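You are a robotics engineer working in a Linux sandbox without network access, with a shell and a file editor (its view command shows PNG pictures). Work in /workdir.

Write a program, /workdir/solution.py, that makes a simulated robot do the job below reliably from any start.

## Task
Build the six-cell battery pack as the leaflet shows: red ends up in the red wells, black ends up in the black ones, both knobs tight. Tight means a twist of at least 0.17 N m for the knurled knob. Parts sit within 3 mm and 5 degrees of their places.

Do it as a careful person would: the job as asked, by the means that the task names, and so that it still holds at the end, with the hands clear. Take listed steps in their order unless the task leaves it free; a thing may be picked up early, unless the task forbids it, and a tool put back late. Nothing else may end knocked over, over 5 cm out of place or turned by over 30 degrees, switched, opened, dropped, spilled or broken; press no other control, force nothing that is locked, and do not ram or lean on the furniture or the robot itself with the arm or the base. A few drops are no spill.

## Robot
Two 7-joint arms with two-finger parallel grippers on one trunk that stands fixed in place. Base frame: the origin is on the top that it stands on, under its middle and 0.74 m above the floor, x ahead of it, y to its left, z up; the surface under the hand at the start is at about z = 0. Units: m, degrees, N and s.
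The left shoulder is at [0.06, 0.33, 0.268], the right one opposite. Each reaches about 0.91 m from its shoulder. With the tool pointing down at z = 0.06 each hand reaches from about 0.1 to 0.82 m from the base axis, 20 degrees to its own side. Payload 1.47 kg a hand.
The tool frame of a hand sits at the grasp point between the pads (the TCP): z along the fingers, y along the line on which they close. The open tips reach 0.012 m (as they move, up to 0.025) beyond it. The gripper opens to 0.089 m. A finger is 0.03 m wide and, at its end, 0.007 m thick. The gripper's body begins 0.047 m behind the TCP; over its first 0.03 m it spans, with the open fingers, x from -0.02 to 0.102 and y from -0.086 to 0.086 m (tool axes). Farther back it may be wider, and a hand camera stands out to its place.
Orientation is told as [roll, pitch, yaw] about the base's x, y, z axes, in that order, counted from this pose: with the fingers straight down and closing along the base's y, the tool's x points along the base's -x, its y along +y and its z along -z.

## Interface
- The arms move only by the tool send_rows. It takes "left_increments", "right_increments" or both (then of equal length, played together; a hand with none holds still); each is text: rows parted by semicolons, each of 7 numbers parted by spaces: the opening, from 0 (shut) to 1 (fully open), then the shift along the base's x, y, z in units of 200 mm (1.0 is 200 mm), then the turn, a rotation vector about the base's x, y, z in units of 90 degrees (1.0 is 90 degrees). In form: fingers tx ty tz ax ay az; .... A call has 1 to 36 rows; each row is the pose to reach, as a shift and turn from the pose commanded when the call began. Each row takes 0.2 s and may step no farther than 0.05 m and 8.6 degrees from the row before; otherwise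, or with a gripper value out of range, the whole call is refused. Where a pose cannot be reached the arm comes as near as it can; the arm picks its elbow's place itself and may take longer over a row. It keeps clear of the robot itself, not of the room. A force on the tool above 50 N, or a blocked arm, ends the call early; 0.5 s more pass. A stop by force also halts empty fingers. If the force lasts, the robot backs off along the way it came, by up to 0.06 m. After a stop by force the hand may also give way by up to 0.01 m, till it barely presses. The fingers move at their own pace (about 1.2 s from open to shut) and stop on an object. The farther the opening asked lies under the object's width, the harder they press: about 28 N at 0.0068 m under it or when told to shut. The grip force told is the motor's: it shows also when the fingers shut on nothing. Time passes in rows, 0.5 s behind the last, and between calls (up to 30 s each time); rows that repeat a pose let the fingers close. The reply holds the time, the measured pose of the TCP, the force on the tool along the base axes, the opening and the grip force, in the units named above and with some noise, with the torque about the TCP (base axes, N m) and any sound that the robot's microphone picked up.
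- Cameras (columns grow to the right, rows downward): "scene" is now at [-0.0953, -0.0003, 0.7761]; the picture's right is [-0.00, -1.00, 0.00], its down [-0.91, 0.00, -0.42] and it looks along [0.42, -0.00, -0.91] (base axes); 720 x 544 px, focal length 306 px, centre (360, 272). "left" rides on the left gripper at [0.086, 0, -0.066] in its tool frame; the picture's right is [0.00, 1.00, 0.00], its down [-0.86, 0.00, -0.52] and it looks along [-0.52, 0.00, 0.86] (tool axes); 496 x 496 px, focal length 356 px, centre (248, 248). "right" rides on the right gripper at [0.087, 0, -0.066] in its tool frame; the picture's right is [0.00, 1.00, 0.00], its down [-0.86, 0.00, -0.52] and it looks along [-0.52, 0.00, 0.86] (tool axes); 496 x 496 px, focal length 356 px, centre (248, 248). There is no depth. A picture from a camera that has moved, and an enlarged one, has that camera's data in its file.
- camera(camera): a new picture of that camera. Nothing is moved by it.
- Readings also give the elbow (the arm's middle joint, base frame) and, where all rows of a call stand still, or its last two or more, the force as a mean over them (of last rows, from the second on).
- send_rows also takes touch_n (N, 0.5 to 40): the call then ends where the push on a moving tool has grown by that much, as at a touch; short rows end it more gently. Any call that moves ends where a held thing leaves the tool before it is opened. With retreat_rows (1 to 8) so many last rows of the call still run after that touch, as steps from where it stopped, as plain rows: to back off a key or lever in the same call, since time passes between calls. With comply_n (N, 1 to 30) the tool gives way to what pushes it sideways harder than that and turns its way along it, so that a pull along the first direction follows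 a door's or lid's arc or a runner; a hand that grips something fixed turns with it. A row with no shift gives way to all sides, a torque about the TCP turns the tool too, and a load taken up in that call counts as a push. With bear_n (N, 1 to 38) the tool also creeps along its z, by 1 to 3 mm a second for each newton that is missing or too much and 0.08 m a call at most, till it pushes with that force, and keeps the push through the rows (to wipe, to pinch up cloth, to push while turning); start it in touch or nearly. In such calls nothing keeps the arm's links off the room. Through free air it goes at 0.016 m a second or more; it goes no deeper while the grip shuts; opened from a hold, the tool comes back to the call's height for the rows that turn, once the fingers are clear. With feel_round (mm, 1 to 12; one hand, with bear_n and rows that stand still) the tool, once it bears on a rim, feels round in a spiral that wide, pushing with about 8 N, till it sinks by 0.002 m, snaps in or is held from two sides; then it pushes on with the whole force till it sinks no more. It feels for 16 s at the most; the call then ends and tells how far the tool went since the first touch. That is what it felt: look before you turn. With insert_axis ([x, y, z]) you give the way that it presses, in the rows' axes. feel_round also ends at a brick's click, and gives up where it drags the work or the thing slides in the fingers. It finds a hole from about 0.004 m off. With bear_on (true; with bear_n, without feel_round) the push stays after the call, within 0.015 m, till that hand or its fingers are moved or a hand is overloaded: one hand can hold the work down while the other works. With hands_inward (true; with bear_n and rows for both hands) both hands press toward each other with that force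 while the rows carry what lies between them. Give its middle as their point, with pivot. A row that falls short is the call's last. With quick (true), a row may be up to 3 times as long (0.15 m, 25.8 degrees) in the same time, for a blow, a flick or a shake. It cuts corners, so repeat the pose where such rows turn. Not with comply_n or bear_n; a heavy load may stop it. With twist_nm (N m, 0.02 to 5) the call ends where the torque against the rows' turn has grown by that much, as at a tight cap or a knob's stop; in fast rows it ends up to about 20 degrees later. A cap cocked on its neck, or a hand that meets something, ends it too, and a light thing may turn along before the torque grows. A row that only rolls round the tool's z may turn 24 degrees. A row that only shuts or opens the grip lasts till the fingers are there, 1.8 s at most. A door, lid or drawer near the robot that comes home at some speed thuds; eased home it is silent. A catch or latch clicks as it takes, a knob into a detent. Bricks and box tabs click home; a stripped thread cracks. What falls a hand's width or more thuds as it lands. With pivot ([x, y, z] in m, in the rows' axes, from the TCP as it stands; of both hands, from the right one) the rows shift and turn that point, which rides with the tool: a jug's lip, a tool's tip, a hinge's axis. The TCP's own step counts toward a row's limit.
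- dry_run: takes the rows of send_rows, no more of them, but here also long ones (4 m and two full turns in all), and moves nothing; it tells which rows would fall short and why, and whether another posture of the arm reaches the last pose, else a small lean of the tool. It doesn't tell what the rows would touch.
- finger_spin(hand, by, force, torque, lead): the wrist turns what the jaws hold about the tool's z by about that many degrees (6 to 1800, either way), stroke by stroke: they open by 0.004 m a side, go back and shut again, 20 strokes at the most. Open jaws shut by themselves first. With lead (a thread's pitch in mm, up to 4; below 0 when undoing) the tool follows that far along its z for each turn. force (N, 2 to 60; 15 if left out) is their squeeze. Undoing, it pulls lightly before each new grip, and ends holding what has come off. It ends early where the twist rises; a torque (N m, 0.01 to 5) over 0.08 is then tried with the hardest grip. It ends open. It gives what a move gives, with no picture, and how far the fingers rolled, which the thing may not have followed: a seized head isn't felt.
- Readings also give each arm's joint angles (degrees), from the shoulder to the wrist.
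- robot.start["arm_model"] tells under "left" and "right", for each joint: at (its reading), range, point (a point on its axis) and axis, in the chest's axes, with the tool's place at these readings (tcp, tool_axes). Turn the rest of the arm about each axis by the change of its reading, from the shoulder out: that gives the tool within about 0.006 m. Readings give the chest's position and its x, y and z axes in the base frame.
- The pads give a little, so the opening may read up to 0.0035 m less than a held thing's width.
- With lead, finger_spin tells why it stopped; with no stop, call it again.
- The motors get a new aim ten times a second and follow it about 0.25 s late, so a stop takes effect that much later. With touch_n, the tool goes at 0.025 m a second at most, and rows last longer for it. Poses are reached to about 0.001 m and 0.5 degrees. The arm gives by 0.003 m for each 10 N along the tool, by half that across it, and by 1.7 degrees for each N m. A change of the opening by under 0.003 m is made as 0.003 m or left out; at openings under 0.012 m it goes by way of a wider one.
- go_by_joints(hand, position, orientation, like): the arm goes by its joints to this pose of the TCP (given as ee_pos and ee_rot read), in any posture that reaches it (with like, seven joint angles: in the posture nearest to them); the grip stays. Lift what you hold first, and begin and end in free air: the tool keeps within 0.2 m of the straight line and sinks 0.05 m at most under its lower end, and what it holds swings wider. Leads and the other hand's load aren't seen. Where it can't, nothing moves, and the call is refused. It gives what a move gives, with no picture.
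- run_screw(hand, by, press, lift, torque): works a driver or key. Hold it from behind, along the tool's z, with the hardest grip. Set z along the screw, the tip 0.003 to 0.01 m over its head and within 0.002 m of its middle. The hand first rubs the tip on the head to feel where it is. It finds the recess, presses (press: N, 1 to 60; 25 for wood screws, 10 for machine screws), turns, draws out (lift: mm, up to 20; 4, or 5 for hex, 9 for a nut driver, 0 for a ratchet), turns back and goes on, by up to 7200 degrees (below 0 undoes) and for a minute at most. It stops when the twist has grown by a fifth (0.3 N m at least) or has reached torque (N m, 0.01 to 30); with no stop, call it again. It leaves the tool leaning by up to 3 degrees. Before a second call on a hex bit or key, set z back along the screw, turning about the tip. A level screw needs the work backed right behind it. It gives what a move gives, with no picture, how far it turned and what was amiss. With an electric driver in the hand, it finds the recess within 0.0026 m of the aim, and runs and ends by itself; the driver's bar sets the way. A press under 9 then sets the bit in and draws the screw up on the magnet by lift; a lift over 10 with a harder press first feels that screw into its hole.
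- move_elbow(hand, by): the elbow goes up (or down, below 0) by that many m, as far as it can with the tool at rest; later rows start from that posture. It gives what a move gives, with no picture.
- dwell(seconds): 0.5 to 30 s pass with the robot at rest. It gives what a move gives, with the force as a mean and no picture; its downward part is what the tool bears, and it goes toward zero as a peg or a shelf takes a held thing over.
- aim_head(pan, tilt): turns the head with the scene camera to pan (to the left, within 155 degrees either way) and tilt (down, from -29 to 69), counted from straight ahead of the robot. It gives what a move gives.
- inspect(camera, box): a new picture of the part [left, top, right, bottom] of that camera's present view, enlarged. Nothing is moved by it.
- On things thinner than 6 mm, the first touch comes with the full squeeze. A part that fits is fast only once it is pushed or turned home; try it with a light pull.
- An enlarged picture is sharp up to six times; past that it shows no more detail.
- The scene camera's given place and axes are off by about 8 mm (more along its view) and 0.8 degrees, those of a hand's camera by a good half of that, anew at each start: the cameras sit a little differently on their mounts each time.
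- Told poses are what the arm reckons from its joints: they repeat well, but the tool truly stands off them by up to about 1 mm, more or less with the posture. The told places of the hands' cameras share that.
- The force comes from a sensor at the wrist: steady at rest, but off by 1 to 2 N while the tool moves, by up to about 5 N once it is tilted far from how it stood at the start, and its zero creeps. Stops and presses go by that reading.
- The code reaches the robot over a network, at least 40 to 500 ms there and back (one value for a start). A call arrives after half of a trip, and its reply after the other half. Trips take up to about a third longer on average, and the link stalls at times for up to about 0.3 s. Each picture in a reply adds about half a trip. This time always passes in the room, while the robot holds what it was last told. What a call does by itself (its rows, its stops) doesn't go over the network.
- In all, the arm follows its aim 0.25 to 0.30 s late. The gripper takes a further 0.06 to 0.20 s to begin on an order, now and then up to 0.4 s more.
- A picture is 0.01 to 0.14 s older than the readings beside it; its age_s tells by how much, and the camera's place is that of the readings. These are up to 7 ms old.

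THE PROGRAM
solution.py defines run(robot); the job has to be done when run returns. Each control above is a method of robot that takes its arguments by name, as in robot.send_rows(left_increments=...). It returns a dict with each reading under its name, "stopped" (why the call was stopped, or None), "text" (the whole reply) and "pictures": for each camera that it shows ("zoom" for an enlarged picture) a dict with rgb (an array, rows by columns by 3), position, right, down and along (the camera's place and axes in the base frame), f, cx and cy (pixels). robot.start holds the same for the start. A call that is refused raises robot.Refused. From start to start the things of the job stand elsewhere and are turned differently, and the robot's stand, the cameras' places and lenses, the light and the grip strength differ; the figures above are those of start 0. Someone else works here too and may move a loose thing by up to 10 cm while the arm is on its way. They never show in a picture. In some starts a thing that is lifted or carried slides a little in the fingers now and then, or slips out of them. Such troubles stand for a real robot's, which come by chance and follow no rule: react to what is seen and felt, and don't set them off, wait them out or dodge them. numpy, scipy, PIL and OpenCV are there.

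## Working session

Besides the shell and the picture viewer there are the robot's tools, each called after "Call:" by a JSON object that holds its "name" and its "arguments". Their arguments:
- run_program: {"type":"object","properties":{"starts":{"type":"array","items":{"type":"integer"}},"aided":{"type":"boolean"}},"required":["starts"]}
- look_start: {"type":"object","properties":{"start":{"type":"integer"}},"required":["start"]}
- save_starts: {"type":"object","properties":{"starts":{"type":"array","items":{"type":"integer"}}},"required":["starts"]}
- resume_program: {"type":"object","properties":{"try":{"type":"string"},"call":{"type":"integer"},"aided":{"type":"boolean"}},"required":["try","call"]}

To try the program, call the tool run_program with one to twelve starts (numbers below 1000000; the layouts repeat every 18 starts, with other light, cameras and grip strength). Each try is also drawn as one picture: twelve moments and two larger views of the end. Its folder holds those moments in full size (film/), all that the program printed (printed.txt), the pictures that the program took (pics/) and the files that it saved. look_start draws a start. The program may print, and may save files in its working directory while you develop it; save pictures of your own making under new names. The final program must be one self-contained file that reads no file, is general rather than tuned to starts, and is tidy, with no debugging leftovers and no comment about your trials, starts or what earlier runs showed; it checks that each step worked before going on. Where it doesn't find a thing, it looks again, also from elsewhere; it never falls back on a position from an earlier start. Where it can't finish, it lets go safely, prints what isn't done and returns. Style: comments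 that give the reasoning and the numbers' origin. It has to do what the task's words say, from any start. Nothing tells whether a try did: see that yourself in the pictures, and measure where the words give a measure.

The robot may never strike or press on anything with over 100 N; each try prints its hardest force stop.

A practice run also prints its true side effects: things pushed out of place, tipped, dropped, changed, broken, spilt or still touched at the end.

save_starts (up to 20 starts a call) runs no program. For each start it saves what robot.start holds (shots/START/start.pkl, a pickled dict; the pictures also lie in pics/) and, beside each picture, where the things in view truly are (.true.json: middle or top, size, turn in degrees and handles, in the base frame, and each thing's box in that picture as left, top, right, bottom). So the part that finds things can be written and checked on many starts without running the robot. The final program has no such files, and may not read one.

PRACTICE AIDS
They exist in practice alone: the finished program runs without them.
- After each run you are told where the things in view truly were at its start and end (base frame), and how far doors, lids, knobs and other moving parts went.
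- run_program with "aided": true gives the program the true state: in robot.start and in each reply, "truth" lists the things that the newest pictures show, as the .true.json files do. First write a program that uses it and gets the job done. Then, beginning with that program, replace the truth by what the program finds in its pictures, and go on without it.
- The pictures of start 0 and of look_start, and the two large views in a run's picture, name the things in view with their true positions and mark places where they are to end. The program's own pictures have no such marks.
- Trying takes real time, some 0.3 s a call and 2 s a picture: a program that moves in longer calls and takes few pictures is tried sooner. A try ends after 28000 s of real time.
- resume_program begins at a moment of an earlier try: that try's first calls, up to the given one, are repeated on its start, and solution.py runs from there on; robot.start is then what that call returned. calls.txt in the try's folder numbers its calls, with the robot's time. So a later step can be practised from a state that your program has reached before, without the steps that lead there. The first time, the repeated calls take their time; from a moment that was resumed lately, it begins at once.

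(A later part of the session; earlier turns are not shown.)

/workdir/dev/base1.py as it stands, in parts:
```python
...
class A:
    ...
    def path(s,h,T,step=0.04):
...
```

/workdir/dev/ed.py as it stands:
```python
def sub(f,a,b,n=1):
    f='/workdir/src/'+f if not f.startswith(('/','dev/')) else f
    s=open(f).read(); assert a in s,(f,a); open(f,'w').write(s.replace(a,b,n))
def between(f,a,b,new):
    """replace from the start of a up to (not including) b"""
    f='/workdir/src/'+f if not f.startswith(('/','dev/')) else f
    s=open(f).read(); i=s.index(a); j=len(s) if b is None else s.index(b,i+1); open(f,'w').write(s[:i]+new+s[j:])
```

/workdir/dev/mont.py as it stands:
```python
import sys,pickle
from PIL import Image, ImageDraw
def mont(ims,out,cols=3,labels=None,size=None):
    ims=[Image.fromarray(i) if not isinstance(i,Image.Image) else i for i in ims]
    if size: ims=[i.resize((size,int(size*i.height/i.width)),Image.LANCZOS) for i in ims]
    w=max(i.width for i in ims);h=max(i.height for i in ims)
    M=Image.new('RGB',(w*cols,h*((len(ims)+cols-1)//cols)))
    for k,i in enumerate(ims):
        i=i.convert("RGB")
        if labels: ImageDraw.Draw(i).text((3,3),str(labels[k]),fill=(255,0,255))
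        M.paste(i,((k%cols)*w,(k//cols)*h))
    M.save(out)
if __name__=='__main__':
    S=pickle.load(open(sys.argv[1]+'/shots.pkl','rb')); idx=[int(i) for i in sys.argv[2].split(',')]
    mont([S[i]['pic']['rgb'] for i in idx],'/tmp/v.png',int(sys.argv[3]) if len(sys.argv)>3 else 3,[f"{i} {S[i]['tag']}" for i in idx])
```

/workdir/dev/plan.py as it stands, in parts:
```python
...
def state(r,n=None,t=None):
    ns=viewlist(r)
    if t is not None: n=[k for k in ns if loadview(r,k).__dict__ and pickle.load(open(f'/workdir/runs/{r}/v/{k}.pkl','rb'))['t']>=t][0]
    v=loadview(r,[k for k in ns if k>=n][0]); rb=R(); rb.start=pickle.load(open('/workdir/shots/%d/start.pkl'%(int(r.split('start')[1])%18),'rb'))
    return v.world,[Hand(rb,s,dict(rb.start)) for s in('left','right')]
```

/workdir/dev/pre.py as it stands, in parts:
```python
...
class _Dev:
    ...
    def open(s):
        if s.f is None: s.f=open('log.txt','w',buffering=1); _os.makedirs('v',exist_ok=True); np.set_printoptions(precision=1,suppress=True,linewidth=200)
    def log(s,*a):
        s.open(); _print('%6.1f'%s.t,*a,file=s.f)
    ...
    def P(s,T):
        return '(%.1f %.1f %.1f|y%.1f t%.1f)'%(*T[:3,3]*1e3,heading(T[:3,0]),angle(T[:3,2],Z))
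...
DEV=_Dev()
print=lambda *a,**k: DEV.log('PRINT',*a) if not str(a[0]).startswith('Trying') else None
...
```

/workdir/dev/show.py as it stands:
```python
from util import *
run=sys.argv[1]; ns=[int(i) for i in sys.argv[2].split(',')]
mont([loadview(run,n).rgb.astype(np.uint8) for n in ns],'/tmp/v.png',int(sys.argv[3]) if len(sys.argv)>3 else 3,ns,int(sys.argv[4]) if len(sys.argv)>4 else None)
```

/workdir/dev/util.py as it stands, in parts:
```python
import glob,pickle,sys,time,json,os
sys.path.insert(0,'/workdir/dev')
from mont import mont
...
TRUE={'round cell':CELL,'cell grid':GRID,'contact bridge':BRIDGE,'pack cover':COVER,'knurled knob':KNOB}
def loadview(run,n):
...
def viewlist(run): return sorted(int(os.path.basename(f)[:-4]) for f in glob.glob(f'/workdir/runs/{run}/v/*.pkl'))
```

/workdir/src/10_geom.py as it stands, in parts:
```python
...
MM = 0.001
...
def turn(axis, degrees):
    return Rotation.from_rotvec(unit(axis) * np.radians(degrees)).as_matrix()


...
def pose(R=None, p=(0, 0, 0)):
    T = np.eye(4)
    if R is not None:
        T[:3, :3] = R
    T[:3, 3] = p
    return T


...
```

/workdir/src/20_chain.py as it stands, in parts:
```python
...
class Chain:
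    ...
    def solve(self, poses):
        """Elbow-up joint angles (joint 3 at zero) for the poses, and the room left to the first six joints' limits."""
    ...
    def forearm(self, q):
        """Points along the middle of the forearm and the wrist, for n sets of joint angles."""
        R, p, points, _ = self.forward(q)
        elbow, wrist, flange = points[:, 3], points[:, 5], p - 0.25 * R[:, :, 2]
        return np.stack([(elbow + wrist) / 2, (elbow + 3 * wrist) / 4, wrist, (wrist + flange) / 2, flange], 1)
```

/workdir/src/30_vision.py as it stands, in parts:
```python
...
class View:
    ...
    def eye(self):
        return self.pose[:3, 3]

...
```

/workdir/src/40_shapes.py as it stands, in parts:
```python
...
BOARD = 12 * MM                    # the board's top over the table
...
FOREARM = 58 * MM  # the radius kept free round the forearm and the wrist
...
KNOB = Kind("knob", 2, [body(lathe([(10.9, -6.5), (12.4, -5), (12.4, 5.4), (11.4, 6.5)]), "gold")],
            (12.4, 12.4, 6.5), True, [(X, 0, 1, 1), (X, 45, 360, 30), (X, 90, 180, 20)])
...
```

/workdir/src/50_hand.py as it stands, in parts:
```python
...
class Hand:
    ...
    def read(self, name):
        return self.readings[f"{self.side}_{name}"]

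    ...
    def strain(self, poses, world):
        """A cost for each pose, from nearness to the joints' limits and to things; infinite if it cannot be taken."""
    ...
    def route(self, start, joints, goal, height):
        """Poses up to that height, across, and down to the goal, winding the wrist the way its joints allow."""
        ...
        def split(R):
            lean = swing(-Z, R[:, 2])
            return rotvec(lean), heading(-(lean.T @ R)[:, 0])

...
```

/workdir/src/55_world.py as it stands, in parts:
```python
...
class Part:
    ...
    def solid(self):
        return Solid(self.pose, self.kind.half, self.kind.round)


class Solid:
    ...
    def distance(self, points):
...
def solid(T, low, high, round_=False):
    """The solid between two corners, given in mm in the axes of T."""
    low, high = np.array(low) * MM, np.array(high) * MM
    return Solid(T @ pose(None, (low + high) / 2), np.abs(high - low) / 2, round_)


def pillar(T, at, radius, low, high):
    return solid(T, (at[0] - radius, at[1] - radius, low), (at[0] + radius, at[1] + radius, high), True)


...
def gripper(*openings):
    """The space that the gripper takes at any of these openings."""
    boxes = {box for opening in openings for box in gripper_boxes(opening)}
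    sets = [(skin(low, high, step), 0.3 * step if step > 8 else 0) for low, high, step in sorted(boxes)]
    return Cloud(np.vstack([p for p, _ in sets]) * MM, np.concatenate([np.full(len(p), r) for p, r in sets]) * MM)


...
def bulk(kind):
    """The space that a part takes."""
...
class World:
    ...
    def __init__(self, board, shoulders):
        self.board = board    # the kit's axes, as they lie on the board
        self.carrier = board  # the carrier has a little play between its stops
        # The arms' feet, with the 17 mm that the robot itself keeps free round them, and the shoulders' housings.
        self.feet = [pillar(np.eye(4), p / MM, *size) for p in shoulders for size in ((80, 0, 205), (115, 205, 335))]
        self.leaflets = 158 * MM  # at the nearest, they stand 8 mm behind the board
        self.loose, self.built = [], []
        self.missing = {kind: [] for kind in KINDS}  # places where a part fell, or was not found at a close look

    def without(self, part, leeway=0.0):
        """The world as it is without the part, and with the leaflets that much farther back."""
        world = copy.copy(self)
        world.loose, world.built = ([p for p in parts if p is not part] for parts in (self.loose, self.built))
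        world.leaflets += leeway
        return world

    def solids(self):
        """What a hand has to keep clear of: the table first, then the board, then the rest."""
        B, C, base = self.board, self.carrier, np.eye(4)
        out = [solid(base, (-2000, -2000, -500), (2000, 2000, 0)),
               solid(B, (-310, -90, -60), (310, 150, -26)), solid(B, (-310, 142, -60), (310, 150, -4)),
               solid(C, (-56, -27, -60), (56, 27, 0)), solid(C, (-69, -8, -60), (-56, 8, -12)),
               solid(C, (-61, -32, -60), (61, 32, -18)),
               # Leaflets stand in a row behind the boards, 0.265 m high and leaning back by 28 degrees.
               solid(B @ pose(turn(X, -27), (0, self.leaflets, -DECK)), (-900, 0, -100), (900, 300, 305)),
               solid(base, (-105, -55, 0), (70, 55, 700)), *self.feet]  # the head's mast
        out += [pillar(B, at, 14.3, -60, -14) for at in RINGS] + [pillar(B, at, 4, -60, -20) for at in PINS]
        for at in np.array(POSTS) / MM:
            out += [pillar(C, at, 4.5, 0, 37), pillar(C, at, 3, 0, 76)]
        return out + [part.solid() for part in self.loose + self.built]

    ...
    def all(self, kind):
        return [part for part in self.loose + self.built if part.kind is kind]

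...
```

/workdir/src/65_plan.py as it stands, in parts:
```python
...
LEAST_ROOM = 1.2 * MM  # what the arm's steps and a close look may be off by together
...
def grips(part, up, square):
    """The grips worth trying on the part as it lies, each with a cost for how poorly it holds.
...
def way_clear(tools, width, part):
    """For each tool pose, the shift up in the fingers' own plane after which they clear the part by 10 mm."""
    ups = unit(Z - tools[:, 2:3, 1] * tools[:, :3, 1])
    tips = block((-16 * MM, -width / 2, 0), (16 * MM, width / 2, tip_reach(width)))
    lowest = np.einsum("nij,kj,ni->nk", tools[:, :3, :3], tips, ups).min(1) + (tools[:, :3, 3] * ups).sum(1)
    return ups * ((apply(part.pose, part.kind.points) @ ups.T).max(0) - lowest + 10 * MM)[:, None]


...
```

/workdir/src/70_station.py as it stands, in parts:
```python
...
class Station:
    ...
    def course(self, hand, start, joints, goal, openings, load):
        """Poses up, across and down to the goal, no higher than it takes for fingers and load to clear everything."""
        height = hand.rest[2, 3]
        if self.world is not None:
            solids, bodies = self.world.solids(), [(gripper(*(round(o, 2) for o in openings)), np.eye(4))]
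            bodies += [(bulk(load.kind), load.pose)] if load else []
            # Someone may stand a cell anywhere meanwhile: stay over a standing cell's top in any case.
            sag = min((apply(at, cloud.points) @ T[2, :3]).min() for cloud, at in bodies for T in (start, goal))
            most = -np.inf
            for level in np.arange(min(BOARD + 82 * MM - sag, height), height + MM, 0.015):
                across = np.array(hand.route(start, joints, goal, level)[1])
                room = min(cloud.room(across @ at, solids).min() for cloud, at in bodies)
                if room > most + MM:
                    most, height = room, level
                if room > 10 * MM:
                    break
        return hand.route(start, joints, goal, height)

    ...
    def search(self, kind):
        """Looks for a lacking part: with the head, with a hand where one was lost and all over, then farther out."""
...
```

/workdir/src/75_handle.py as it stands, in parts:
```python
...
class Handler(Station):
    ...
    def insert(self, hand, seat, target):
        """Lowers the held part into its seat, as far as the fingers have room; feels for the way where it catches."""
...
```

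```bash
cd /workdir; cp -r src /tmp/src_bak6; export OMP_NUM_THREADS=1; cat > /tmp/e.py <<'E'
import sys; sys.path.insert(0,'/workdir/dev')
from ed import *
sub('70_station.py','''            solids, bodies = self.world.solids(), [(gripper(*(round(o, 2) for o in openings)), np.eye(4))]
            bodies += [(bulk(load.kind), load.pose)] if load else []
''','''            # The robot keeps clear of itself, and going higher would not help with that.
            solids = [thing for thing in self.world.solids() if thing not in (self.world.mast, *self.world.feet)]
            bodies = [(gripper(*(round(o, 2) for o in openings)), np.eye(4))]
            bodies += [(bulk(load.kind), load.pose)] if load else []
''')
sub('70_station.py','''            most = -np.inf
            for level in np.arange(min(BOARD + 82 * MM - sag, height), height + MM, 0.015):
                across = np.array(hand.route(start, joints, goal, level)[1])
                room = min(cloud.room(across @ at, solids).min() for cloud, at in bodies)
                if room > most + MM:
                    most, height = room, level
                if room > 10 * MM:
                    break
''','''            for level in np.arange(BOARD + 82 * MM - sag, height, 0.015):
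                up, across, down = hand.route(start, joints, goal, level)
                if all(cloud.room(np.array(across) @ at, solids).min() > 10 * MM for cloud, at in bodies):
                    return up, across, down
''')
sub('55_world.py','''        self.leaflets = 158''','''        self.mast = solid(np.eye(4), (-105, -55, 0), (70, 55, 700))  # it carries the head
        self.leaflets = 158''')
sub('55_world.py','''               solid(base, (-105, -55, 0), (70, 55, 700)), *self.feet]  # the head's mast''','''               self.mast, *self.feet]''')
sub('55_world.py','''        B, C, base = self.board, self.carrier, np.eye(4)
        out = [solid(base, ''','''        B, C = self.board, self.carrier
        out = [solid(np.eye(4), ''')
E
python3 /tmp/e.py; grep -vE " [lr] (send_rows|move_elbow|go_by)" runs/023_start74/log.txt | grep -B3 -A25 "TROUBLE" | cut -c1-200 | head -70; cat src/30_vision.py
```

```text
 982.0 DIRECT cover r c5.1 w53 gap6 at[ 0.  0. 22.] lean+0/+0 yaw-89 -> (271 -30 t0) lean+0/+0 yaw-89
 994.4     .549 view right
 994.4 confirm d[ 0.2  0.3 -0.4] r[-0. -0. -0.] 0.97
1001.8 TROUBLE the right arm was stopped: stopped in row 3 (right hand): the held thing left the tool; the commanded pose is now the measured one
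1004.9     .555 view right
1009.7     .558 view right
1014.6     .561 view right
1014.6 rummage cover [ 251.  -180.2   61.9] ('(250.7 -181.0 24.9|y-89.9 t0.0)', '0.96')
1042.7     .566 view scene
1042.7 hole 1.01
1042.7     .567 view scene
1042.7 hole 1.00
1042.7     .568 view scene
1042.7 survey co(251.4 -181.8 23.3|y-90.0 t0.0) kn(210.3 -7.5 18.8|y-0.8 t0.0) kn(211.9 293.5 12.4|y152.1 t86.7)
1052.7     .572 view right
1058.5     .575 view right
1058.5 examined cover (250.6 -180.9 24.8|y-89.9 t0.0) 0.94 was (251.4 -181.8 23.3|y-90.0 t0.0)
1058.5 DIRECT cover r c5.1 w53 gap6 at[ 0.  0. 22.] lean+0/+0 yaw-89 -> (271 -30 t0) lean+0/+0 yaw-89
1071.1     .582 view right
1071.1 confirm d[-0.   0.3 -0.4] r[-0. -0. -0.] 0.97
1077.1     .586 view right
1077.1 held d[-0.   0.   0.2] r[ 0.2  0.1 -0. ] 0.96 | loose d[-0.1  0.   0.3] r[ 0.2  0.1 -0. ] 0.97
1082.0     .589 view right
1082.0 held d[-0.1  0.   0.1] r[ 0.1 -0.  -0. ] 0.91 | loose d[-0.1  0.   0.1] r[ 0.1 -0.  -0. ] 0.91
1082.0     .590 view right
1082.0 carrier d[-0.1  0.7 -0. ] r[ 0.  -0.   0.1] 0.72
1084.3 miss [0.4 0.6] d[ 0.4  0.7 18.3] r[-0.1 -0.  -0.1]
1086.2 peck (0, 0, 0) short 0 left 14.2 d[-0.1  0.2 -4.1] r[ 0.  -0.  -0.1]
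1087.8 press [-0.1  0.2  0.2] [ 1.  8. -2.]
--
1433.0 hole 1.00
1433.0 examined knob (212.0 293.2 11.2|y150.7 t29.8) 0.95 was (212.0 293.7 12.3|y153.1 t87.7)
1445.3 STAGE knob r c11.0 w24 gap6 at[-8.  0. 21.] lean+0/-7 yaw85 -> (351 -170 t11) lean+16/+0 yaw-91
1461.5 TROUBLE the right arm fell short of a pose
1482.2     .709 view scene
1482.2     .710 view scene
1482.2 hole 1.00
1482.2     .711 view scene
1482.2 survey kn(211.8 294.1 12.5|y151.8 t85.7)
1488.8     .714 view left
1493.9     .717 view left
1493.9 hole 1.00
1493.9 examined knob (212.0 293.3 11.2|y132.0 t29.6) 0.92 was (211.8 294.1 12.5|y151.8 t85.7)
1507.2     .722 dry right hand would fall short: row 10, 11, 12 (row 10: the arm would meet the other arm; short by 0.029 m and 1.0 degrees; another posture of the arm reaches the last pose)
1507.2     .723 dry right hand would fall short: row 10, 11, 12, 13 (row 10: the arm would meet the other arm; short by 0.041 m and 5.0 degrees; another posture of the arm reaches the last pose)
1507.2 STAGE knob l c11.6 w24 gap6 at[-8. -0. 24.] lean+40/+0 yaw-108 -> (351 -130 t0) lean+10/+0 yaw2
1522.2     .730 view left
1522.2 confirm d[-0.2  0.7  0.1] r[ 0.6 -0.3  0.4] 0.99
1531.9     .736 view left
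1531.9 held d[-0.2 -0.1  0.1] r[0.  0.3 0. ] 0.99 | loose d[-0.8 -0.1  0.7] r[ 0. -1.  0.] 1.00
1534.1 TROUBLE the left arm was stopped on its way: stopped in row 6 (left hand): the held thing left the tool; the commanded pose is now the measured one
1537.2     .739 view left
1542.1     .742 view left
1544.5     .744 view left
1544.5 hole 1.09
1544.5 hole 1.10
1544.5 hole 1.10
1544.5 hole 1.10
1544.5 hole 1.10
1544.5 hole 1.10
1544.5 rummage knob [213.6 302.7 174.9] ('(127.4 271.1 5.8|y79.5 t74.8)', '0.95')
1552.2     .748 view scene
1552.2     .749 view scene
1552.2 hole 1.01
1552.2     .750 view scene
1552.2 survey kn(126.6 270.1 12.7|y154.0 t84.0)
1559.6     .753 view left
1563.0     .755 view left
1563.0 hole 0.38
1563.0 examined knob (127.8 271.1 6.0|y-1.9 t180.0) 0.98 was (126.6 270.1 12.7|y154.0 t84.0)
# ---------------------------------------------------------------- fitting shapes to pictures

def _chroma(plus, minus):
    return lambda c: (c[..., plus] - c[..., minus]) / (c.sum(-1) + 30)


def _glare(c):
    return np.clip((c[..., :2].min(-1) - 225) / 25, 0, 1)


# Colour measures that hardly change with shading, and the least step in each that counts as an edge.
TINTS = {
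    "red": (_chroma(0, 1), 0.05),
    "teal": (_chroma(1, 0), 0.05),
    "blue": (_chroma(2, 0), 0.04),
    "gold": (lambda c: np.maximum(_chroma(1, 2)(c), 0.25 * _glare(c)), 0.02),  # brass may mirror a lamp
    "light": (lambda c: np.sqrt(c.sum(-1) / 765), 0.025),
    "dark": (lambda c: -np.sqrt(c.sum(-1) / 765), 0.025),
}


def hues(rgb):
    """Logarithms of red over green, blue over green, and brightness."""
    r, g, b = np.moveaxis(rgb + 4, -1, 0)
    return np.stack([np.log(r / g), np.log(b / g), np.log(r + g + b)], -1)


class View:
    """A picture with its camera. The told pose is off by `mount` (in its own axes) and by its arm's `bias`."""

    def __init__(self, picture, mount=np.eye(4), bias=np.zeros(3), white=np.zeros(2)):
        self.white = white
        self.rgb = np.ascontiguousarray(picture["rgb"][..., :3], np.float32)
        axes = np.column_stack([picture["right"], picture["down"], picture["along"]])
        self.told = pose(Rotation.from_matrix(axes).as_matrix(), picture["position"] + bias)
        self.pose = self.told @ mount
        self.tool = None  # the hand's pose, for a hand's camera
        self.f = float(picture["f"])
        self.centre = np.array([picture["cx"], picture["cy"]]) - 0.5  # array indices count pixel middles
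        self.size = np.array(self.rgb.shape[1::-1])
        self.fingers, self.held, self.blockers = [], [], []  # what may hide a thing: (piece, its pose, a margin) each

    @property
    def eye(self):
        return self.pose[:3, 3]

    def seen_from_tool(self):
        """The same picture, with all places counted in the axes of its hand's tool."""
        view, back = copy.copy(self), inv(self.tool)
        view.pose, view.down = back @ self.pose, -self.tool[2, :3]
        view.fingers = [(piece, back @ at, grow) for piece, at, grow in self.fingers]
        return view

    def project(self, points):
        c = (np.asarray(points) - self.eye) @ self.pose[:3, :3]
        return self.f * c[..., :2] / np.maximum(c[..., 2:], MM) + self.centre

    def ray(self, uv):
        uv = (np.asarray(uv, float) - self.centre) / self.f
        return np.concatenate([uv, np.ones_like(uv[..., :1])], -1) @ self.pose[:3, :3].T

    def on_level(self, uv, z):
        d = self.ray(uv)
        return self.eye + d * (z - self.eye[2]) / d[..., 2:]

    def inside(self, uv, margin=0):
        return ((uv >= margin) & (uv <= self.size - 1 - margin)).all(-1)

    def sees(self, points):
        """Which of the points lie behind none of the fingers and blockers."""
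        seen = np.ones(len(points), bool)
        for piece, at, grow in self.fingers + self.blockers:
            back = inv(at)
            seen &= ~piece.hides(apply(back, self.eye), apply(back, points), grow)
        return seen

    def colours(self, uv):
        grid = np.asarray(uv, np.float32).reshape(-1, uv.shape[-2] if uv.ndim > 2 else 1, 2)
        out = cv2.remap(self.rgb, grid[..., 0], grid[..., 1], cv2.INTER_LINEAR, borderMode=cv2.BORDER_REPLICATE)
        return out.reshape(*uv.shape[:-1], 3)

    def per_mm(self, point):
        """Pixels for each millimetre at that point."""
        return self.f * MM / max(np.linalg.norm(point - self.eye), 0.02)

    def paints(self):
        """Which pixels have each of the parts' colours. The bounds lie between the colours measured on them."""
        r, b, light = np.moveaxis(hues(cv2.GaussianBlur(self.rgb, (0, 0), 0.8)) - [*self.white, 0], -1, 0)
        light -= np.percentile(light, 75)
        gold = (r > -0.05) & (r < 0.42) & (b < -0.46)
        glares = cv2.connectedComponents((_glare(self.rgb) > 0.4).astype(np.uint8))[1]
        beside = cv2.dilate(gold.astype(np.uint8), np.ones((5, 5), np.uint8)) > 0
        gold |= np.isin(glares, glares[beside]) & (glares > 0)
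        return {"red": r > 0.42, "teal": (r < -0.17) & (b < 0.27), "blue": b > 0.3, "gold": gold,
                "dark": (np.abs(r - 0.03) < 0.22) & (b < 0.3) & (light < -0.3 + 1.2 * np.minimum(b, 0))}


class Piece:
    """A convex body, or a flat mark that faces one way, that stands out by one of the TINTS."""

    def __init__(self, points, tint=None, facing=None, solid=None):
        self.points = np.asarray(points, float)
        self.tint, self.facing = tint, facing
        self.planes = None
        if facing is None if solid is None else solid:
            planes = ConvexHull(self.points).equations
            self.planes = planes[np.unique(planes.round(5), axis=0, return_index=True)[1]]
        self.middle = self.points.mean(0)
        self.radius = np.linalg.norm(self.points - self.middle, axis=1).max()

    def crossing(self, eye, rays, grow):
        """At what share of each ray from the eye it enters and leaves the body, grown by so much (its own axes)."""
        rate = rays @ self.planes[:, :3].T
        t = (grow - self.planes[:, :3] @ eye - self.planes[:, 3]) / np.where(np.abs(rate) < 1e-12, 1e-12, rate)
        return np.where(rate < 0, t, 0).max(1), np.where(rate >= 0, t, 1).min(1)

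    def hides(self, eye, points, grow):
        """Which of the points the body hides from the eye."""
        near = np.linalg.norm(np.cross(unit(points - eye), self.middle - eye), axis=1) < self.radius + grow
        if near.any():
            enter, leave = self.crossing(eye, points[near] - eye, grow)
            near[near] = enter < np.minimum(leave, 1)
        return near


def ring(radius, z, at=(0, 0), n=36):
    a = np.arange(n) * 2 * np.pi / n
    return np.column_stack([at[0] + radius * np.cos(a), at[1] + radius * np.sin(a), np.full(n, z)])


def lathe(profile, at=(0, 0), n=36):
    """Points of a body of revolution from (radius, height) pairs."""
    return np.vstack([ring(r, z, at, n) for r, z in profile])


def slab(half_x, half_y, heights, corner=0.0):
    """Points of a rectangle with rounded corners, at each of the heights."""
    arc = ring(corner, 0, n=24)[:7 if corner else 1, :2] + [half_x - corner, half_y - corner]
    outline = np.vstack([arc * s for s in itertools.product((1, -1), repeat=2)])
    return np.vstack([np.column_stack([outline, np.full(len(outline), z)]) for z in heights])


def block(low, high):
    return np.array(list(itertools.product(*zip(low, high))), float)


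def outline(shape, T, view, spacing):
    """Visible outline points of the shape at pose T: own coordinates, outward normals in the picture, piece."""
    eye = apply(inv(T), view.eye)
    found = []
    for k, piece in enumerate(shape):
        if piece.tint is None or piece.facing is not None and unit(eye - piece.middle) @ piece.facing < 0.2:
            continue
        uv = view.project(apply(T, piece.points))
        a = cv2.convexHull(uv.astype(np.float32), returnPoints=False)[:, 0]
        b = np.roll(a, -1)
        side = uv[b] - uv[a]
        length = np.linalg.norm(side, axis=1) + 1e-9
        ends = np.cumsum(length)
        n = int(np.clip(ends[-1] / spacing, 8, 120))
        s = (np.arange(n) + 0.5) * ends[-1] / n
        i = np.searchsorted(ends, s)
        back = ((ends[i] - s) / length[i])[:, None]
        points = piece.points[a[i]] * back + piece.points[b[i]] * (1 - back)
        found.append((points, side[i, ::-1] * [1, -1] / length[i, None], np.full(n, k)))
    if not found:
        return np.zeros((0, 3)), np.zeros((0, 2)), np.zeros(0, int)
    points, normals, owner = (np.concatenate(v) for v in zip(*found))
    world = apply(T, points)
    seen = view.inside(view.project(world), 3) & view.sees(world)
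    tints = np.array([str(piece.tint) if piece.facing is None else "" for piece in shape])[owner]
    for k, piece in enumerate(shape):
        if piece.planes is not None:
            # Against a body of the same tint a body's outline does not show, even if that piece lies behind it.
            depth = np.where(tints == piece.tint, 3.0, 1.0)[:, None]
            seen &= (owner == k) | ~piece.hides(eye, eye + (points - eye) * depth, -0.15 * MM)
    return points[seen], normals[seen], owner[seen]


def edges(shape, T, view, reach, spacing=6.0):
    """Looks across the outline, within `reach` pixels, for the step out of each piece's tint.

    Returns the outline points, their normals, where the edge was found, and a weight (0: no edge).
    """
    points, normals, owner = outline(shape, T, view, spacing)
    uv = view.project(apply(T, points))
    if not len(points):
        return points, normals, uv, np.zeros(0)
    stride = max(0.7, reach / 14)
    half = int(np.ceil(reach / stride)) + 3
    offsets = np.arange(-half, half + 1) * stride
    line = uv[:, None] + offsets[:, None] * normals[:, None]
    along = normals[:, None, ::-1] * [1, -1] * min(1.5, spacing / 3)
    colours = sum(view.colours(line + k * along) for k in (-1, 0, 1)) / 3
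    step = np.zeros((len(points), len(offsets) - 4))
    tints = np.array([str(piece.tint) for piece in shape])[owner]
    for name in set(tints):
        measure, least = TINTS[name]
        v = measure(colours[tints == name])
        step[tints == name] = (v[:, :-4] + v[:, 1:-3] - v[:, 3:-1] - v[:, 4:]) / (2 * least)
    offsets = offsets[2:-2]
    mid = step[:, 1:-1]
    peak = (mid >= step[:, :-2]) & (mid > step[:, 2:]) & (mid > 1)
    merit = np.where(peak, np.sqrt(np.abs(mid)) * np.exp(-0.8 * (offsets[1:-1] / reach) ** 2), 0)
    rows, best = np.arange(len(points)), merit.argmax(1) + 1
    low, top, high = (step[rows, best + k] for k in (-1, 0, 1))
    fine = np.clip(0.5 * (low - high) / np.minimum(low - 2 * top + high, -1e-6), -1, 1)
    weight = np.where(merit.max(1) > 0, np.clip(top / 3, 0, 1), 0)
    return points, normals, uv + (offsets[best] + fine * stride)[:, None] * normals, weight


def slopes(view, world, normals):
    """How far each point's image moves along its normal, per metre that the point moves."""
    c = (world - view.eye) @ view.pose[:3, :3]
    d = np.column_stack([normals, -(normals * c[:, :2]).sum(1) / c[:, 2]])
    return (view.f / c[:, 2:] * d) @ view.pose[:3, :3].T


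def robust(miss, scale):
    return 1 / (1 + (miss / scale) ** 2) ** 2


def fit(shape, T, views, reaches, firm=(0.02, 0.02, 0.02, 30, 30, 30), spacing=6.0):
    """Moves pose T till the shape's outline lies on the edges in all views; returns it and a score, 0 to 1.

    `reaches` are the search widths in mm, one for each round. `firm` tells how well T is known
    beforehand: along (m) and about (degrees) the base axes. The arm's reckoning differs by some tenths of a
    millimetre between postures; each of several views may slide by that much, lest it be taken for a lean.
    """
    start, n = T, len(views)
    slides = np.zeros((n, 3))
    hold = 1 / np.concatenate([firm[:3], np.radians(firm[3:]), np.full(3 * n, 0.4 * MM if n > 1 else 1e-6)]) ** 2
    score = 0.0
    for reach in reaches:
        scales = [view.per_mm(T[:3, 3]) for view in views]
        sets = [edges(shape, shifted(T, slide), view, max(2.5, reach * s), spacing)
                for view, slide, s in zip(views, slides, scales)]
        if sum((weight > 0).sum() for *_, weight in sets) < 8:
            return T, 0.0
        for tight in (0.7, 0.4, 0.25):
            H = np.diag(hold)
            g = -hold * np.concatenate([T[:3, 3] - start[:3, 3], rotvec(T[:3, :3] @ start[:3, :3].T), *slides])
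            hits = total = 0
            for k, (view, s, (points, normals, found, weight)) in enumerate(zip(views, scales, sets)):
                world = apply(T, points) + slides[k]
                miss = ((found - view.project(world)) * normals).sum(1)
                J = np.zeros((len(points), len(hold)))
                J[:, :3] = J[:, 6 + 3 * k:9 + 3 * k] = slopes(view, world, normals)
                J[:, 3:6] = np.cross(world - T[:3, 3], J[:, :3])
                noise = max(1.0, tight * reach * s)
                w = weight * robust(miss, 1.5 * noise) / (2 * noise) ** 2
                H, g = H + (J.T * w) @ J, g + J.T @ (w * miss)
                hits += ((weight > 0) & (np.abs(miss) < max(1.2, 0.35 * s))).sum()
                total += len(points)
            step = np.linalg.solve(H, g)
            T, slides, score = nudged(T, step[:6]), slides + step[6:].reshape(n, 3), hits / max(total, 1)
    return T, score
```

```bash
cd /workdir; export OMP_NUM_THREADS=1; awk '$1>1380' runs/023_start74/log.txt | grep -vE " [lr] (send_rows|move_elbow|go_by)| view |hole" | cut -c1-220 | head -40; cd dev; rm -f /tmp/v.png; python3 show.py 023_start74 714,717,739,753,755,750 3; python3 -c "
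from util import *
for n in (714,717,739,753,755):
    v=loadview('023_start74',n); print(n,[t for t in v.truth if 'knob' in t['name']])"
```

```text
1410.8     .675 r finger_spin x1 {'hand': 'right', 'by': 720, 'force': 20, 'torque': 0.25, 'lead': 0.8} (271.9 17.9 136.4|y62.9 t179.5) op 38.4 g 0 F [ 0.8 -0.1  0.1] M [ 3. 11.  0.] q [ 31  -5  28 138   3  47  -6] e0.56
1412.4 confirm d[ 0.2  0.3 -0.3] r[-0.2 -0.1  0.2] 0.92
1412.4 DONE knob 1 (-48.3 0.2 76.7|y120.2 t0.2)
1433.0 examined knob (212.0 293.2 11.2|y150.7 t29.8) 0.95 was (212.0 293.7 12.3|y153.1 t87.7)
1445.3 STAGE knob r c11.0 w24 gap6 at[-8.  0. 21.] lean+0/-7 yaw85 -> (351 -170 t11) lean+16/+0 yaw-91
1461.5 TROUBLE the right arm fell short of a pose
1482.2 survey kn(211.8 294.1 12.5|y151.8 t85.7)
1493.9 examined knob (212.0 293.3 11.2|y132.0 t29.6) 0.92 was (211.8 294.1 12.5|y151.8 t85.7)
1507.2     .722 dry right hand would fall short: row 10, 11, 12 (row 10: the arm would meet the other arm; short by 0.029 m and 1.0 degrees; another posture of the arm reaches the last pose)
1507.2     .723 dry right hand would fall short: row 10, 11, 12, 13 (row 10: the arm would meet the other arm; short by 0.041 m and 5.0 degrees; another posture of the arm reaches the last pose)
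1507.2 STAGE knob l c11.6 w24 gap6 at[-8. -0. 24.] lean+40/+0 yaw-108 -> (351 -130 t0) lean+10/+0 yaw2
1522.2 confirm d[-0.2  0.7  0.1] r[ 0.6 -0.3  0.4] 0.99
1531.9 held d[-0.2 -0.1  0.1] r[0.  0.3 0. ] 0.99 | loose d[-0.8 -0.1  0.7] r[ 0. -1.  0.] 1.00
1534.1 TROUBLE the left arm was stopped on its way: stopped in row 6 (left hand): the held thing left the tool; the commanded pose is now the measured one
1544.5 rummage knob [213.6 302.7 174.9] ('(127.4 271.1 5.8|y79.5 t74.8)', '0.95')
1552.2 survey kn(126.6 270.1 12.7|y154.0 t84.0)
1563.0 examined knob (127.8 271.1 6.0|y-1.9 t180.0) 0.98 was (126.6 270.1 12.7|y154.0 t84.0)
1563.0 TROUBLE the knob cannot be taken where it lies
1588.7 survey kn(126.6 270.3 12.5|y140.6 t85.0)
1599.5 examined knob (127.8 271.1 6.0|y-2.0 t180.0) 0.97 was (126.6 270.3 12.5|y140.6 t85.0)
1599.5 TROUBLE the knob cannot be taken where it lies
1625.2 survey kn(126.5 270.3 12.6|y139.0 t84.8)
1636.1 examined knob (127.7 271.0 6.0|y-0.0 t180.0) 0.94 was (126.5 270.3 12.6|y139.0 t84.8)
1636.1 TROUBLE the knob cannot be taken where it lies
1660.3 survey kn(126.5 270.3 12.6|y138.8 t84.7)
1671.1 examined knob (127.6 271.2 6.0|y0.8 t180.0) 0.98 was (126.5 270.3 12.6|y138.8 t84.7)
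1671.1 TROUBLE the knob cannot be taken where it lies
1696.9 survey kn(126.6 270.2 12.5|y141.2 t85.0)
1707.9 examined knob (127.6 270.9 6.0|y-4.8 t180.0) 0.97 was (126.6 270.2 12.5|y141.2 t85.0)
1707.9 TROUBLE the knob cannot be taken where it lies
1733.5 survey kn(126.5 270.3 12.5|y139.5 t85.0)
1744.4 examined knob (127.6 271.1 6.0|y-3.6 t180.0) 0.97 was (126.5 270.3 12.5|y139.5 t85.0)
1744.4 TROUBLE the knob cannot be taken where it lies
1767.9 survey kn(126.5 270.2 12.5|y141.5 t85.0)
1778.8 examined knob (127.6 271.2 6.0|y-4.0 t180.0) 0.97 was (126.5 270.2 12.5|y141.5 t85.0)
1778.8 TROUBLE the knob cannot be taken where it lies
1803.4 survey kn(126.5 270.3 12.5|y139.9 t85.0)
1814.2 examined knob (127.8 271.1 6.0|y2.0 t180.0) 0.94 was (126.5 270.3 12.5|y139.9 t85.0)
1814.2 TROUBLE the knob cannot be taken where it lies
1840.3 survey kn(126.5 270.2 12.5|y140.7 t84.9)
714 [{'name': 'knurled knob', 'centre': [0.211, 0.294, 0.012], 'size': [0.025, 0.024, 0.013], 'yaw': -164.0, 'tilt': 31, 'foot_top_z': [-0.003, 0.026]}, {'name': 'knurled knob', 'centre': [0.27, 0.018, 0.115], 'size': [0.025, 0.024, 0.013], 'yaw': -118.0, 'tilt': 0, 'foot_top_z': [0.108, 0.121]}]
717 [{'name': 'knurled knob', 'centre': [0.211, 0.294, 0.012], 'size': [0.025, 0.024, 0.013], 'yaw': -164.0, 'tilt': 31, 'foot_top_z': [-0.003, 0.026]}, {'name': 'knurled knob', 'centre': [0.27, 0.018, 0.115], 'size': [0.025, 0.024, 0.013], 'yaw': -118.0, 'tilt': 0, 'foot_top_z': [0.108, 0.121]}]
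739 [{'name': 'knurled knob', 'centre': [0.127, 0.272, 0.007], 'size': [0.025, 0.024, 0.013], 'yaw': 91.0, 'tilt': 180, 'foot_top_z': [0.0, 0.013]}, {'name': 'knurled knob', 'centre': [0.27, 0.018, 0.115], 'size': [0.025, 0.024, 0.013], 'yaw': -118.0, 'tilt': 0, 'foot_top_z': [0.108, 0.121]}]
753 [{'name': 'knurled knob', 'centre': [0.127, 0.272, 0.007], 'size': [0.025, 0.024, 0.013], 'yaw': 91.0, 'tilt': 180, 'foot_top_z': [0.0, 0.013]}, {'name': 'knurled knob', 'centre': [0.27, 0.018, 0.115], 'size': [0.025, 0.024, 0.013], 'yaw': -118.0, 'tilt': 0, 'foot_top_z': [0.108, 0.121]}]
755 [{'name': 'knurled knob', 'centre': [0.127, 0.272, 0.007], 'size': [0.025, 0.024, 0.013], 'yaw': 91.0, 'tilt': 180, 'foot_top_z': [0.0, 0.013]}, {'name': 'knurled knob', 'centre': [0.27, 0.018, 0.115], 'size': [0.025, 0.024, 0.013], 'yaw': -118.0, 'tilt': 0, 'foot_top_z': [0.108, 0.121]}]
```

View /tmp/v.png

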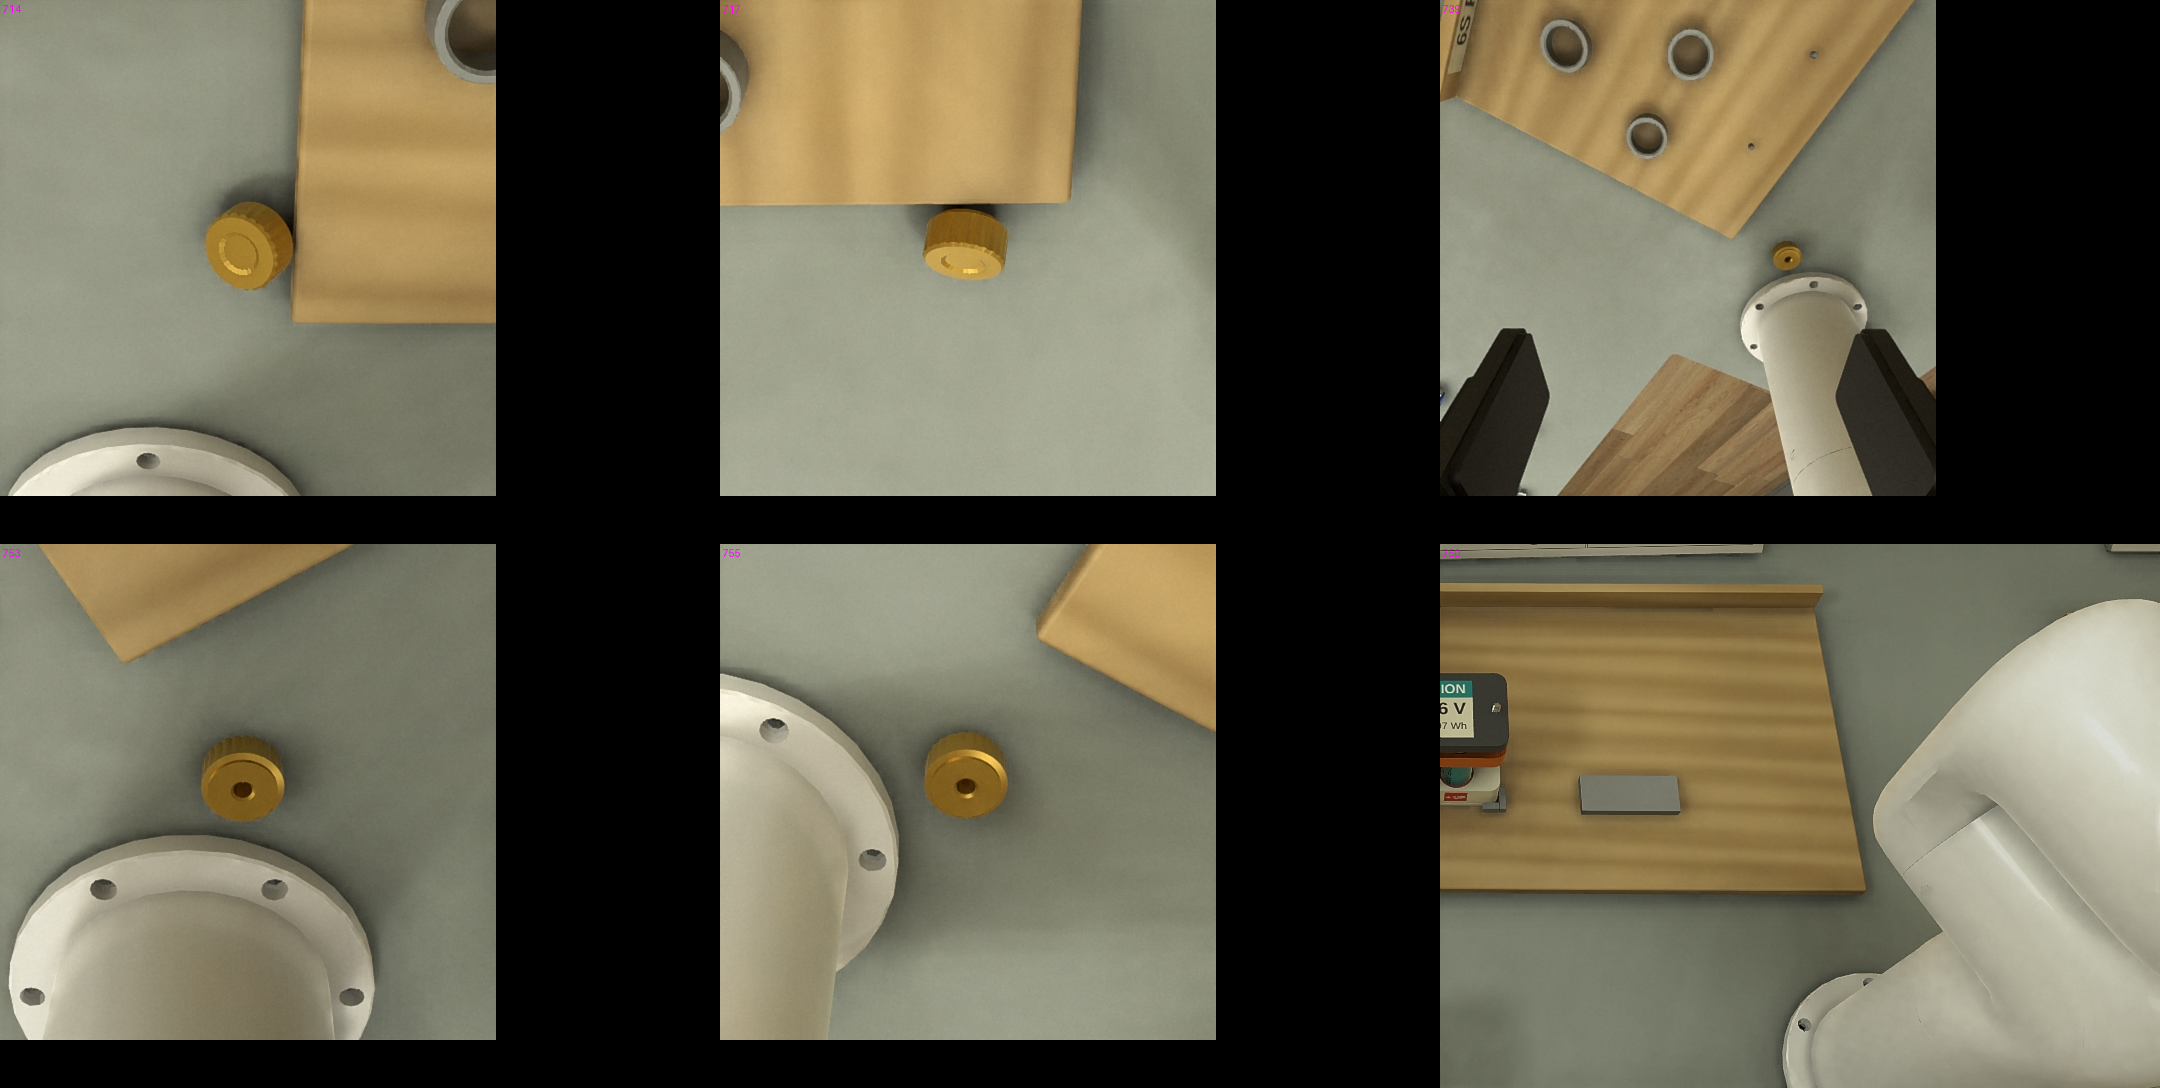

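```bash
cd /workdir/dev; export OMP_NUM_THREADS=1; cat > t1.py <<'E'
from plan import *
run='023_start74'
w,hands=state(run,760)
print([DEV.P(p.pose) for p in w.loose])
w.loose=[]
part=Part(KNOB,pose(turn(X,180),np.array([127.8,271.1,6.5])*MM)); w.loose.append(part)
G=grips(part,1,False); print(len(G))
others=w.without(part).solids()
tools=part.pose@np.array([g.tool for g in G])
r=gripper(0.0248-2*MM).room(tools,others,2*MM); print('closed',(r>LEAST_ROOM).sum())
for gap in (6,3):
    r2=gripper(0.0248+2*gap*MM).room(tools,others); ok=(r2>LEAST_ROOM)&(r>LEAST_ROOM); print('open',gap,ok.sum())
    ways=way_clear(tools,0.0248,part)
    for share in (0.4,1,2):
        t=tools.copy(); t[:,:3,3]+=share*ways; ok&=gripper(0.0248+2*gap*MM).room(t,others)>LEAST_ROOM; print(share,ok.sum())
for k in np.flatnonzero(ok)[:60]:
    T=tools[k]; out=[]
    for h in hands:
        q,room=h.chain.solve(T); s,_=h.strain(T[None],w)
        arm=h.chain.forearm(q); gap=[round(float(t.distance(arm).min()-FOREARM)*1e3) for t in (w.mast,pillar(np.eye(4), h.chain.shoulder * [1, -1, 1] / MM, 90, 0, 700))]
        out.append((np.round(q[0]).astype(int),round(room[0]),gap,np.round(s,1)))
    print(DEV.P(T),np.round(T[:3,2],2),out)
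E
python3 t1.py | cut -c1-260 | head -50
```

```text
['(126.6 270.3 12.5|y140.6 t85.0)']
11928
closed 0
open 6 0
0.4 0
1 0
2 0
open 3 0
0.4 0
1 0
2 0
```

```bash
cd /workdir; cat > dev/slips.py <<'E'
import glob,re,sys,numpy as np
from util import *
for f in sorted(sum([glob.glob('/workdir/runs/%s/log.txt'%a) for a in sys.argv[1:]],[])):
    run=f.split('/')[-2]; L=open(f).read().split('\n'); kind=None; tp=0
    for i,l in enumerate(L):
        m=re.search(r'(DIRECT|STAGE) (\w+)',l)
        if m: kind=m[2]; mode=m[1]
        m=re.search(r'send_rows x3 +\(.* g (\d+) ',l)
        if m and int(m[1])>10: tp=float(l.split()[0]); p0=np.array(re.search(r'\(([-\d. ]+)\|',l)[1].split(),float)
        if 'held thing left' in l and 'TROUBLE' not in l:
            n=int(re.search(r' \.(\d+) ',l)[1]); p=np.array(re.search(r'\(([-\d. ]+)\|',l)[1].split(),float)
            ns=viewlist(run); before=[k for k in ns if k<n][-1]; after=[k for k in ns if k>n][:5]
            name=[k for k,v in TRUE.items() if v.name==kind][0]
            old=[np.array(t['centre']) for k in [k for k in ns if k<n][-25:] for t in (loadview(run,k).truth or []) if t['name']==name and np.linalg.norm(np.array(t['centre'])[:2]*1e3-p0[:2])>35]
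            new={tuple(t['centre'])+(t['tilt'],) for k in after for t in (loadview(run,k).truth or []) if t['name']==name and all(np.linalg.norm(t['centre']-o)>0.004 for o in old)}
            new=sorted(new,key=lambda c:np.linalg.norm(np.array(c[:2])*1e3-p[:2]))[:1]
            print(run,kind,mode,'dt %.1f'%(float(l.split()[0])-tp),'from',p0.round(),'at',p.round(),'->',[(np.round(np.array(c[:3])*1e3),c[3],round(np.linalg.norm(np.array(c[:2])*1e3-p[:2]))) for c in new])
E
cd dev; export OMP_NUM_THREADS=1; python3 slips.py '018_*' '020_*' '021_*' '023_*' | sed 's/array//g'
```

```text
018_start20 cell DIRECT dt 4.1 from [355. 210.  97.] at [342. 170. 209.] -> [(([355., 211.,  47.]), 180, 43)]
018_start23 cell DIRECT dt 1.6 from [244.  95.  88.] at [244.  95. 119.] -> [(([244.,  95.,  47.]), 0, 0)]
018_start23 bridge DIRECT dt 3.1 from [ 207. -156.   47.] at [246. -82. 155.] -> [(([ 240., -116.,   18.]), 0, 34)]
018_start23 knob STAGE dt 5.4 from [263.  55.  41.] at [332. -26. 156.] -> [(([313.,   1., 115.]), 0, 32)]
018_start24 cell DIRECT dt 1.5 from [292. 144.  86.] at [291. 144. 117.] -> [(([291., 146.,  47.]), 0, 2)]
018_start24 cell STAGE dt 9.0 from [422. 378.  32.] at [417.  -2. 111.] -> [(([420.,  19.,  47.]), 0, 22)]
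018_start24 knob DIRECT dt 1.5 from [304. 291.  42.] at [305. 291.  60.] -> [(([304., 293.,  19.]), 0, 2)]
018_start27 cell DIRECT dt 1.3 from [448. 292.  87.] at [448. 292. 119.] -> [(([448., 293.,  47.]), 0, 1)]
018_start32 cell DIRECT dt 1.7 from [207. 117.  87.] at [207. 117. 118.] -> [(([210., 116.,  47.]), 0, 3)]
018_start54 cell DIRECT dt 4.5 from [379. 113.  87.] at [360. 102. 198.] -> [(([371., 108.,  47.]), 0, 13)]
018_start54 cell STAGE dt 4.7 from [344. -99.  45.] at [ 341. -126.  149.] -> [(([ 316., -190.,   23.]), 90, 69)]
018_start54 cell STAGE dt 3.6 from [ 297. -178.   43.] at [ 297. -177.  152.] -> [(([ 282., -174.,   35.]), 68, 15)]
018_start54 knob STAGE dt 4.1 from [389. 283.  40.] at [383. 225. 123.] -> [(([399., 294.,  19.]), 0, 71)]
020_start27 cover DIRECT dt 2.9 from [ 300. -131.   63.] at [316. -13. 151.] -> [(([366., -53.,  60.]), 55, 64)]
020_start39 bridge STAGE dt 8.1 from [189. -32.  47.] at [349. -99. 138.] -> [(([349., -94.,  18.]), 0, 5)]
020_start43 knob DIRECT dt 3.7 from [248. 101.  43.] at [247. 100. 155.] -> [(([253.,  96.,  19.]), 0, 7)]
020_start46 bridge STAGE dt 1.6 from [ 177. -163.   30.] at [ 177. -162.   59.] -> [(([ 206., -164.,    6.]), 0, 29)]
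020_start51 knob DIRECT dt 3.4 from [ 397. -135.   43.] at [ 397. -135.  155.] -> [(([ 398., -136.,   19.]), 0, 2)]
020_start61 cell DIRECT dt 4.1 from [355. 149.  96.] at [310.  53. 178.] -> [(([338., 112.,  47.]), 180, 65)]
020_start61 knob DIRECT dt 5.3 from [246. 101.  42.] at [253.  76. 155.] -> [(([193.,  53.,  19.]), 0, 64)]
020_start61 knob STAGE dt 7.8 from [ 350. -130.   41.] at [ 350. -131.  124.] -> [(([ 350., -129.,   19.]), 180, 2)]
021_start27 bridge STAGE dt 7.1 from [ 447. -315.   33.] at [ 417. -169.  129.] -> [(([ 347., -164.,   18.]), 0, 70)]
021_start27 cover DIRECT dt 1.8 from [ 300. -130.   63.] at [ 300. -130.  151.] -> [(([ 299., -130.,   25.]), 0, 1)]
021_start39 cell DIRECT dt 3.4 from [354. 260.  95.] at [346. 228. 178.] -> [(([355., 260.,  47.]), 180, 34)]
021_start45 cell DIRECT dt 1.5 from [336. 165.  98.] at [336. 164. 118.] -> [(([334., 165.,  47.]), 180, 2)]
021_start57 cell DIRECT dt 1.5 from [371.  18.  96.] at [371.  17. 118.] -> [(([371.,  20.,  47.]), 0, 3)]
021_start57 cell DIRECT dt 1.9 from [355. 199.  96.] at [356. 199. 118.] -> [(([354., 200.,  47.]), 180, 2)]
021_start61 cover DIRECT dt 2.3 from [ 249. -180.   62.] at [ 253. -167.  152.] -> [(([ 250., -179.,   25.]), 0, 12)]
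021_start81 bridge STAGE dt 4.9 from [ 446. -315.   33.] at [ 441. -284.  128.] -> [(([ 471., -415.,   11.]), 90, 134)]
021_start81 knob STAGE dt 7.9 from [210. -43.  34.] at [ 392. -154.  129.] -> [(([ 418., -174.,   24.]), 90, 33)]
023_start45 bridge STAGE dt 8.3 from [ 449. -316.   33.] at [ 420. -173.  129.] -> [(([ 371., -147.,   18.]), 180, 55)]
023_start45 bridge STAGE dt 4.6 from [ 380. -159.   41.] at [ 382. -173.  124.] -> [(([ 361., -168.,   18.]), 180, 22)]
023_start45 cover DIRECT dt 2.3 from [ 302. -130.   62.] at [ 301. -130.  151.] -> [(([ 301., -131.,   25.]), 0, 1)]
023_start65 knob DIRECT dt 1.4 from [401. -80.  44.] at [401. -80.  61.] -> [(([398., -80.,  19.]), 0, 3)]
023_start74 cover DIRECT dt 1.6 from [ 251. -180.   46.] at [ 251. -180.   62.] -> [(([ 249., -180.,   25.]), 0, 2)]
023_start74 knob STAGE dt 4.1 from [214. 302.  35.] at [214. 303. 175.] -> [(([127., 272.,   7.]), 180, 92)]
023_start76 cell DIRECT dt 3.3 from [405. 259.  96.] at [405. 259. 202.] -> [(([416., 261.,  52.]), 159, 12)]
```

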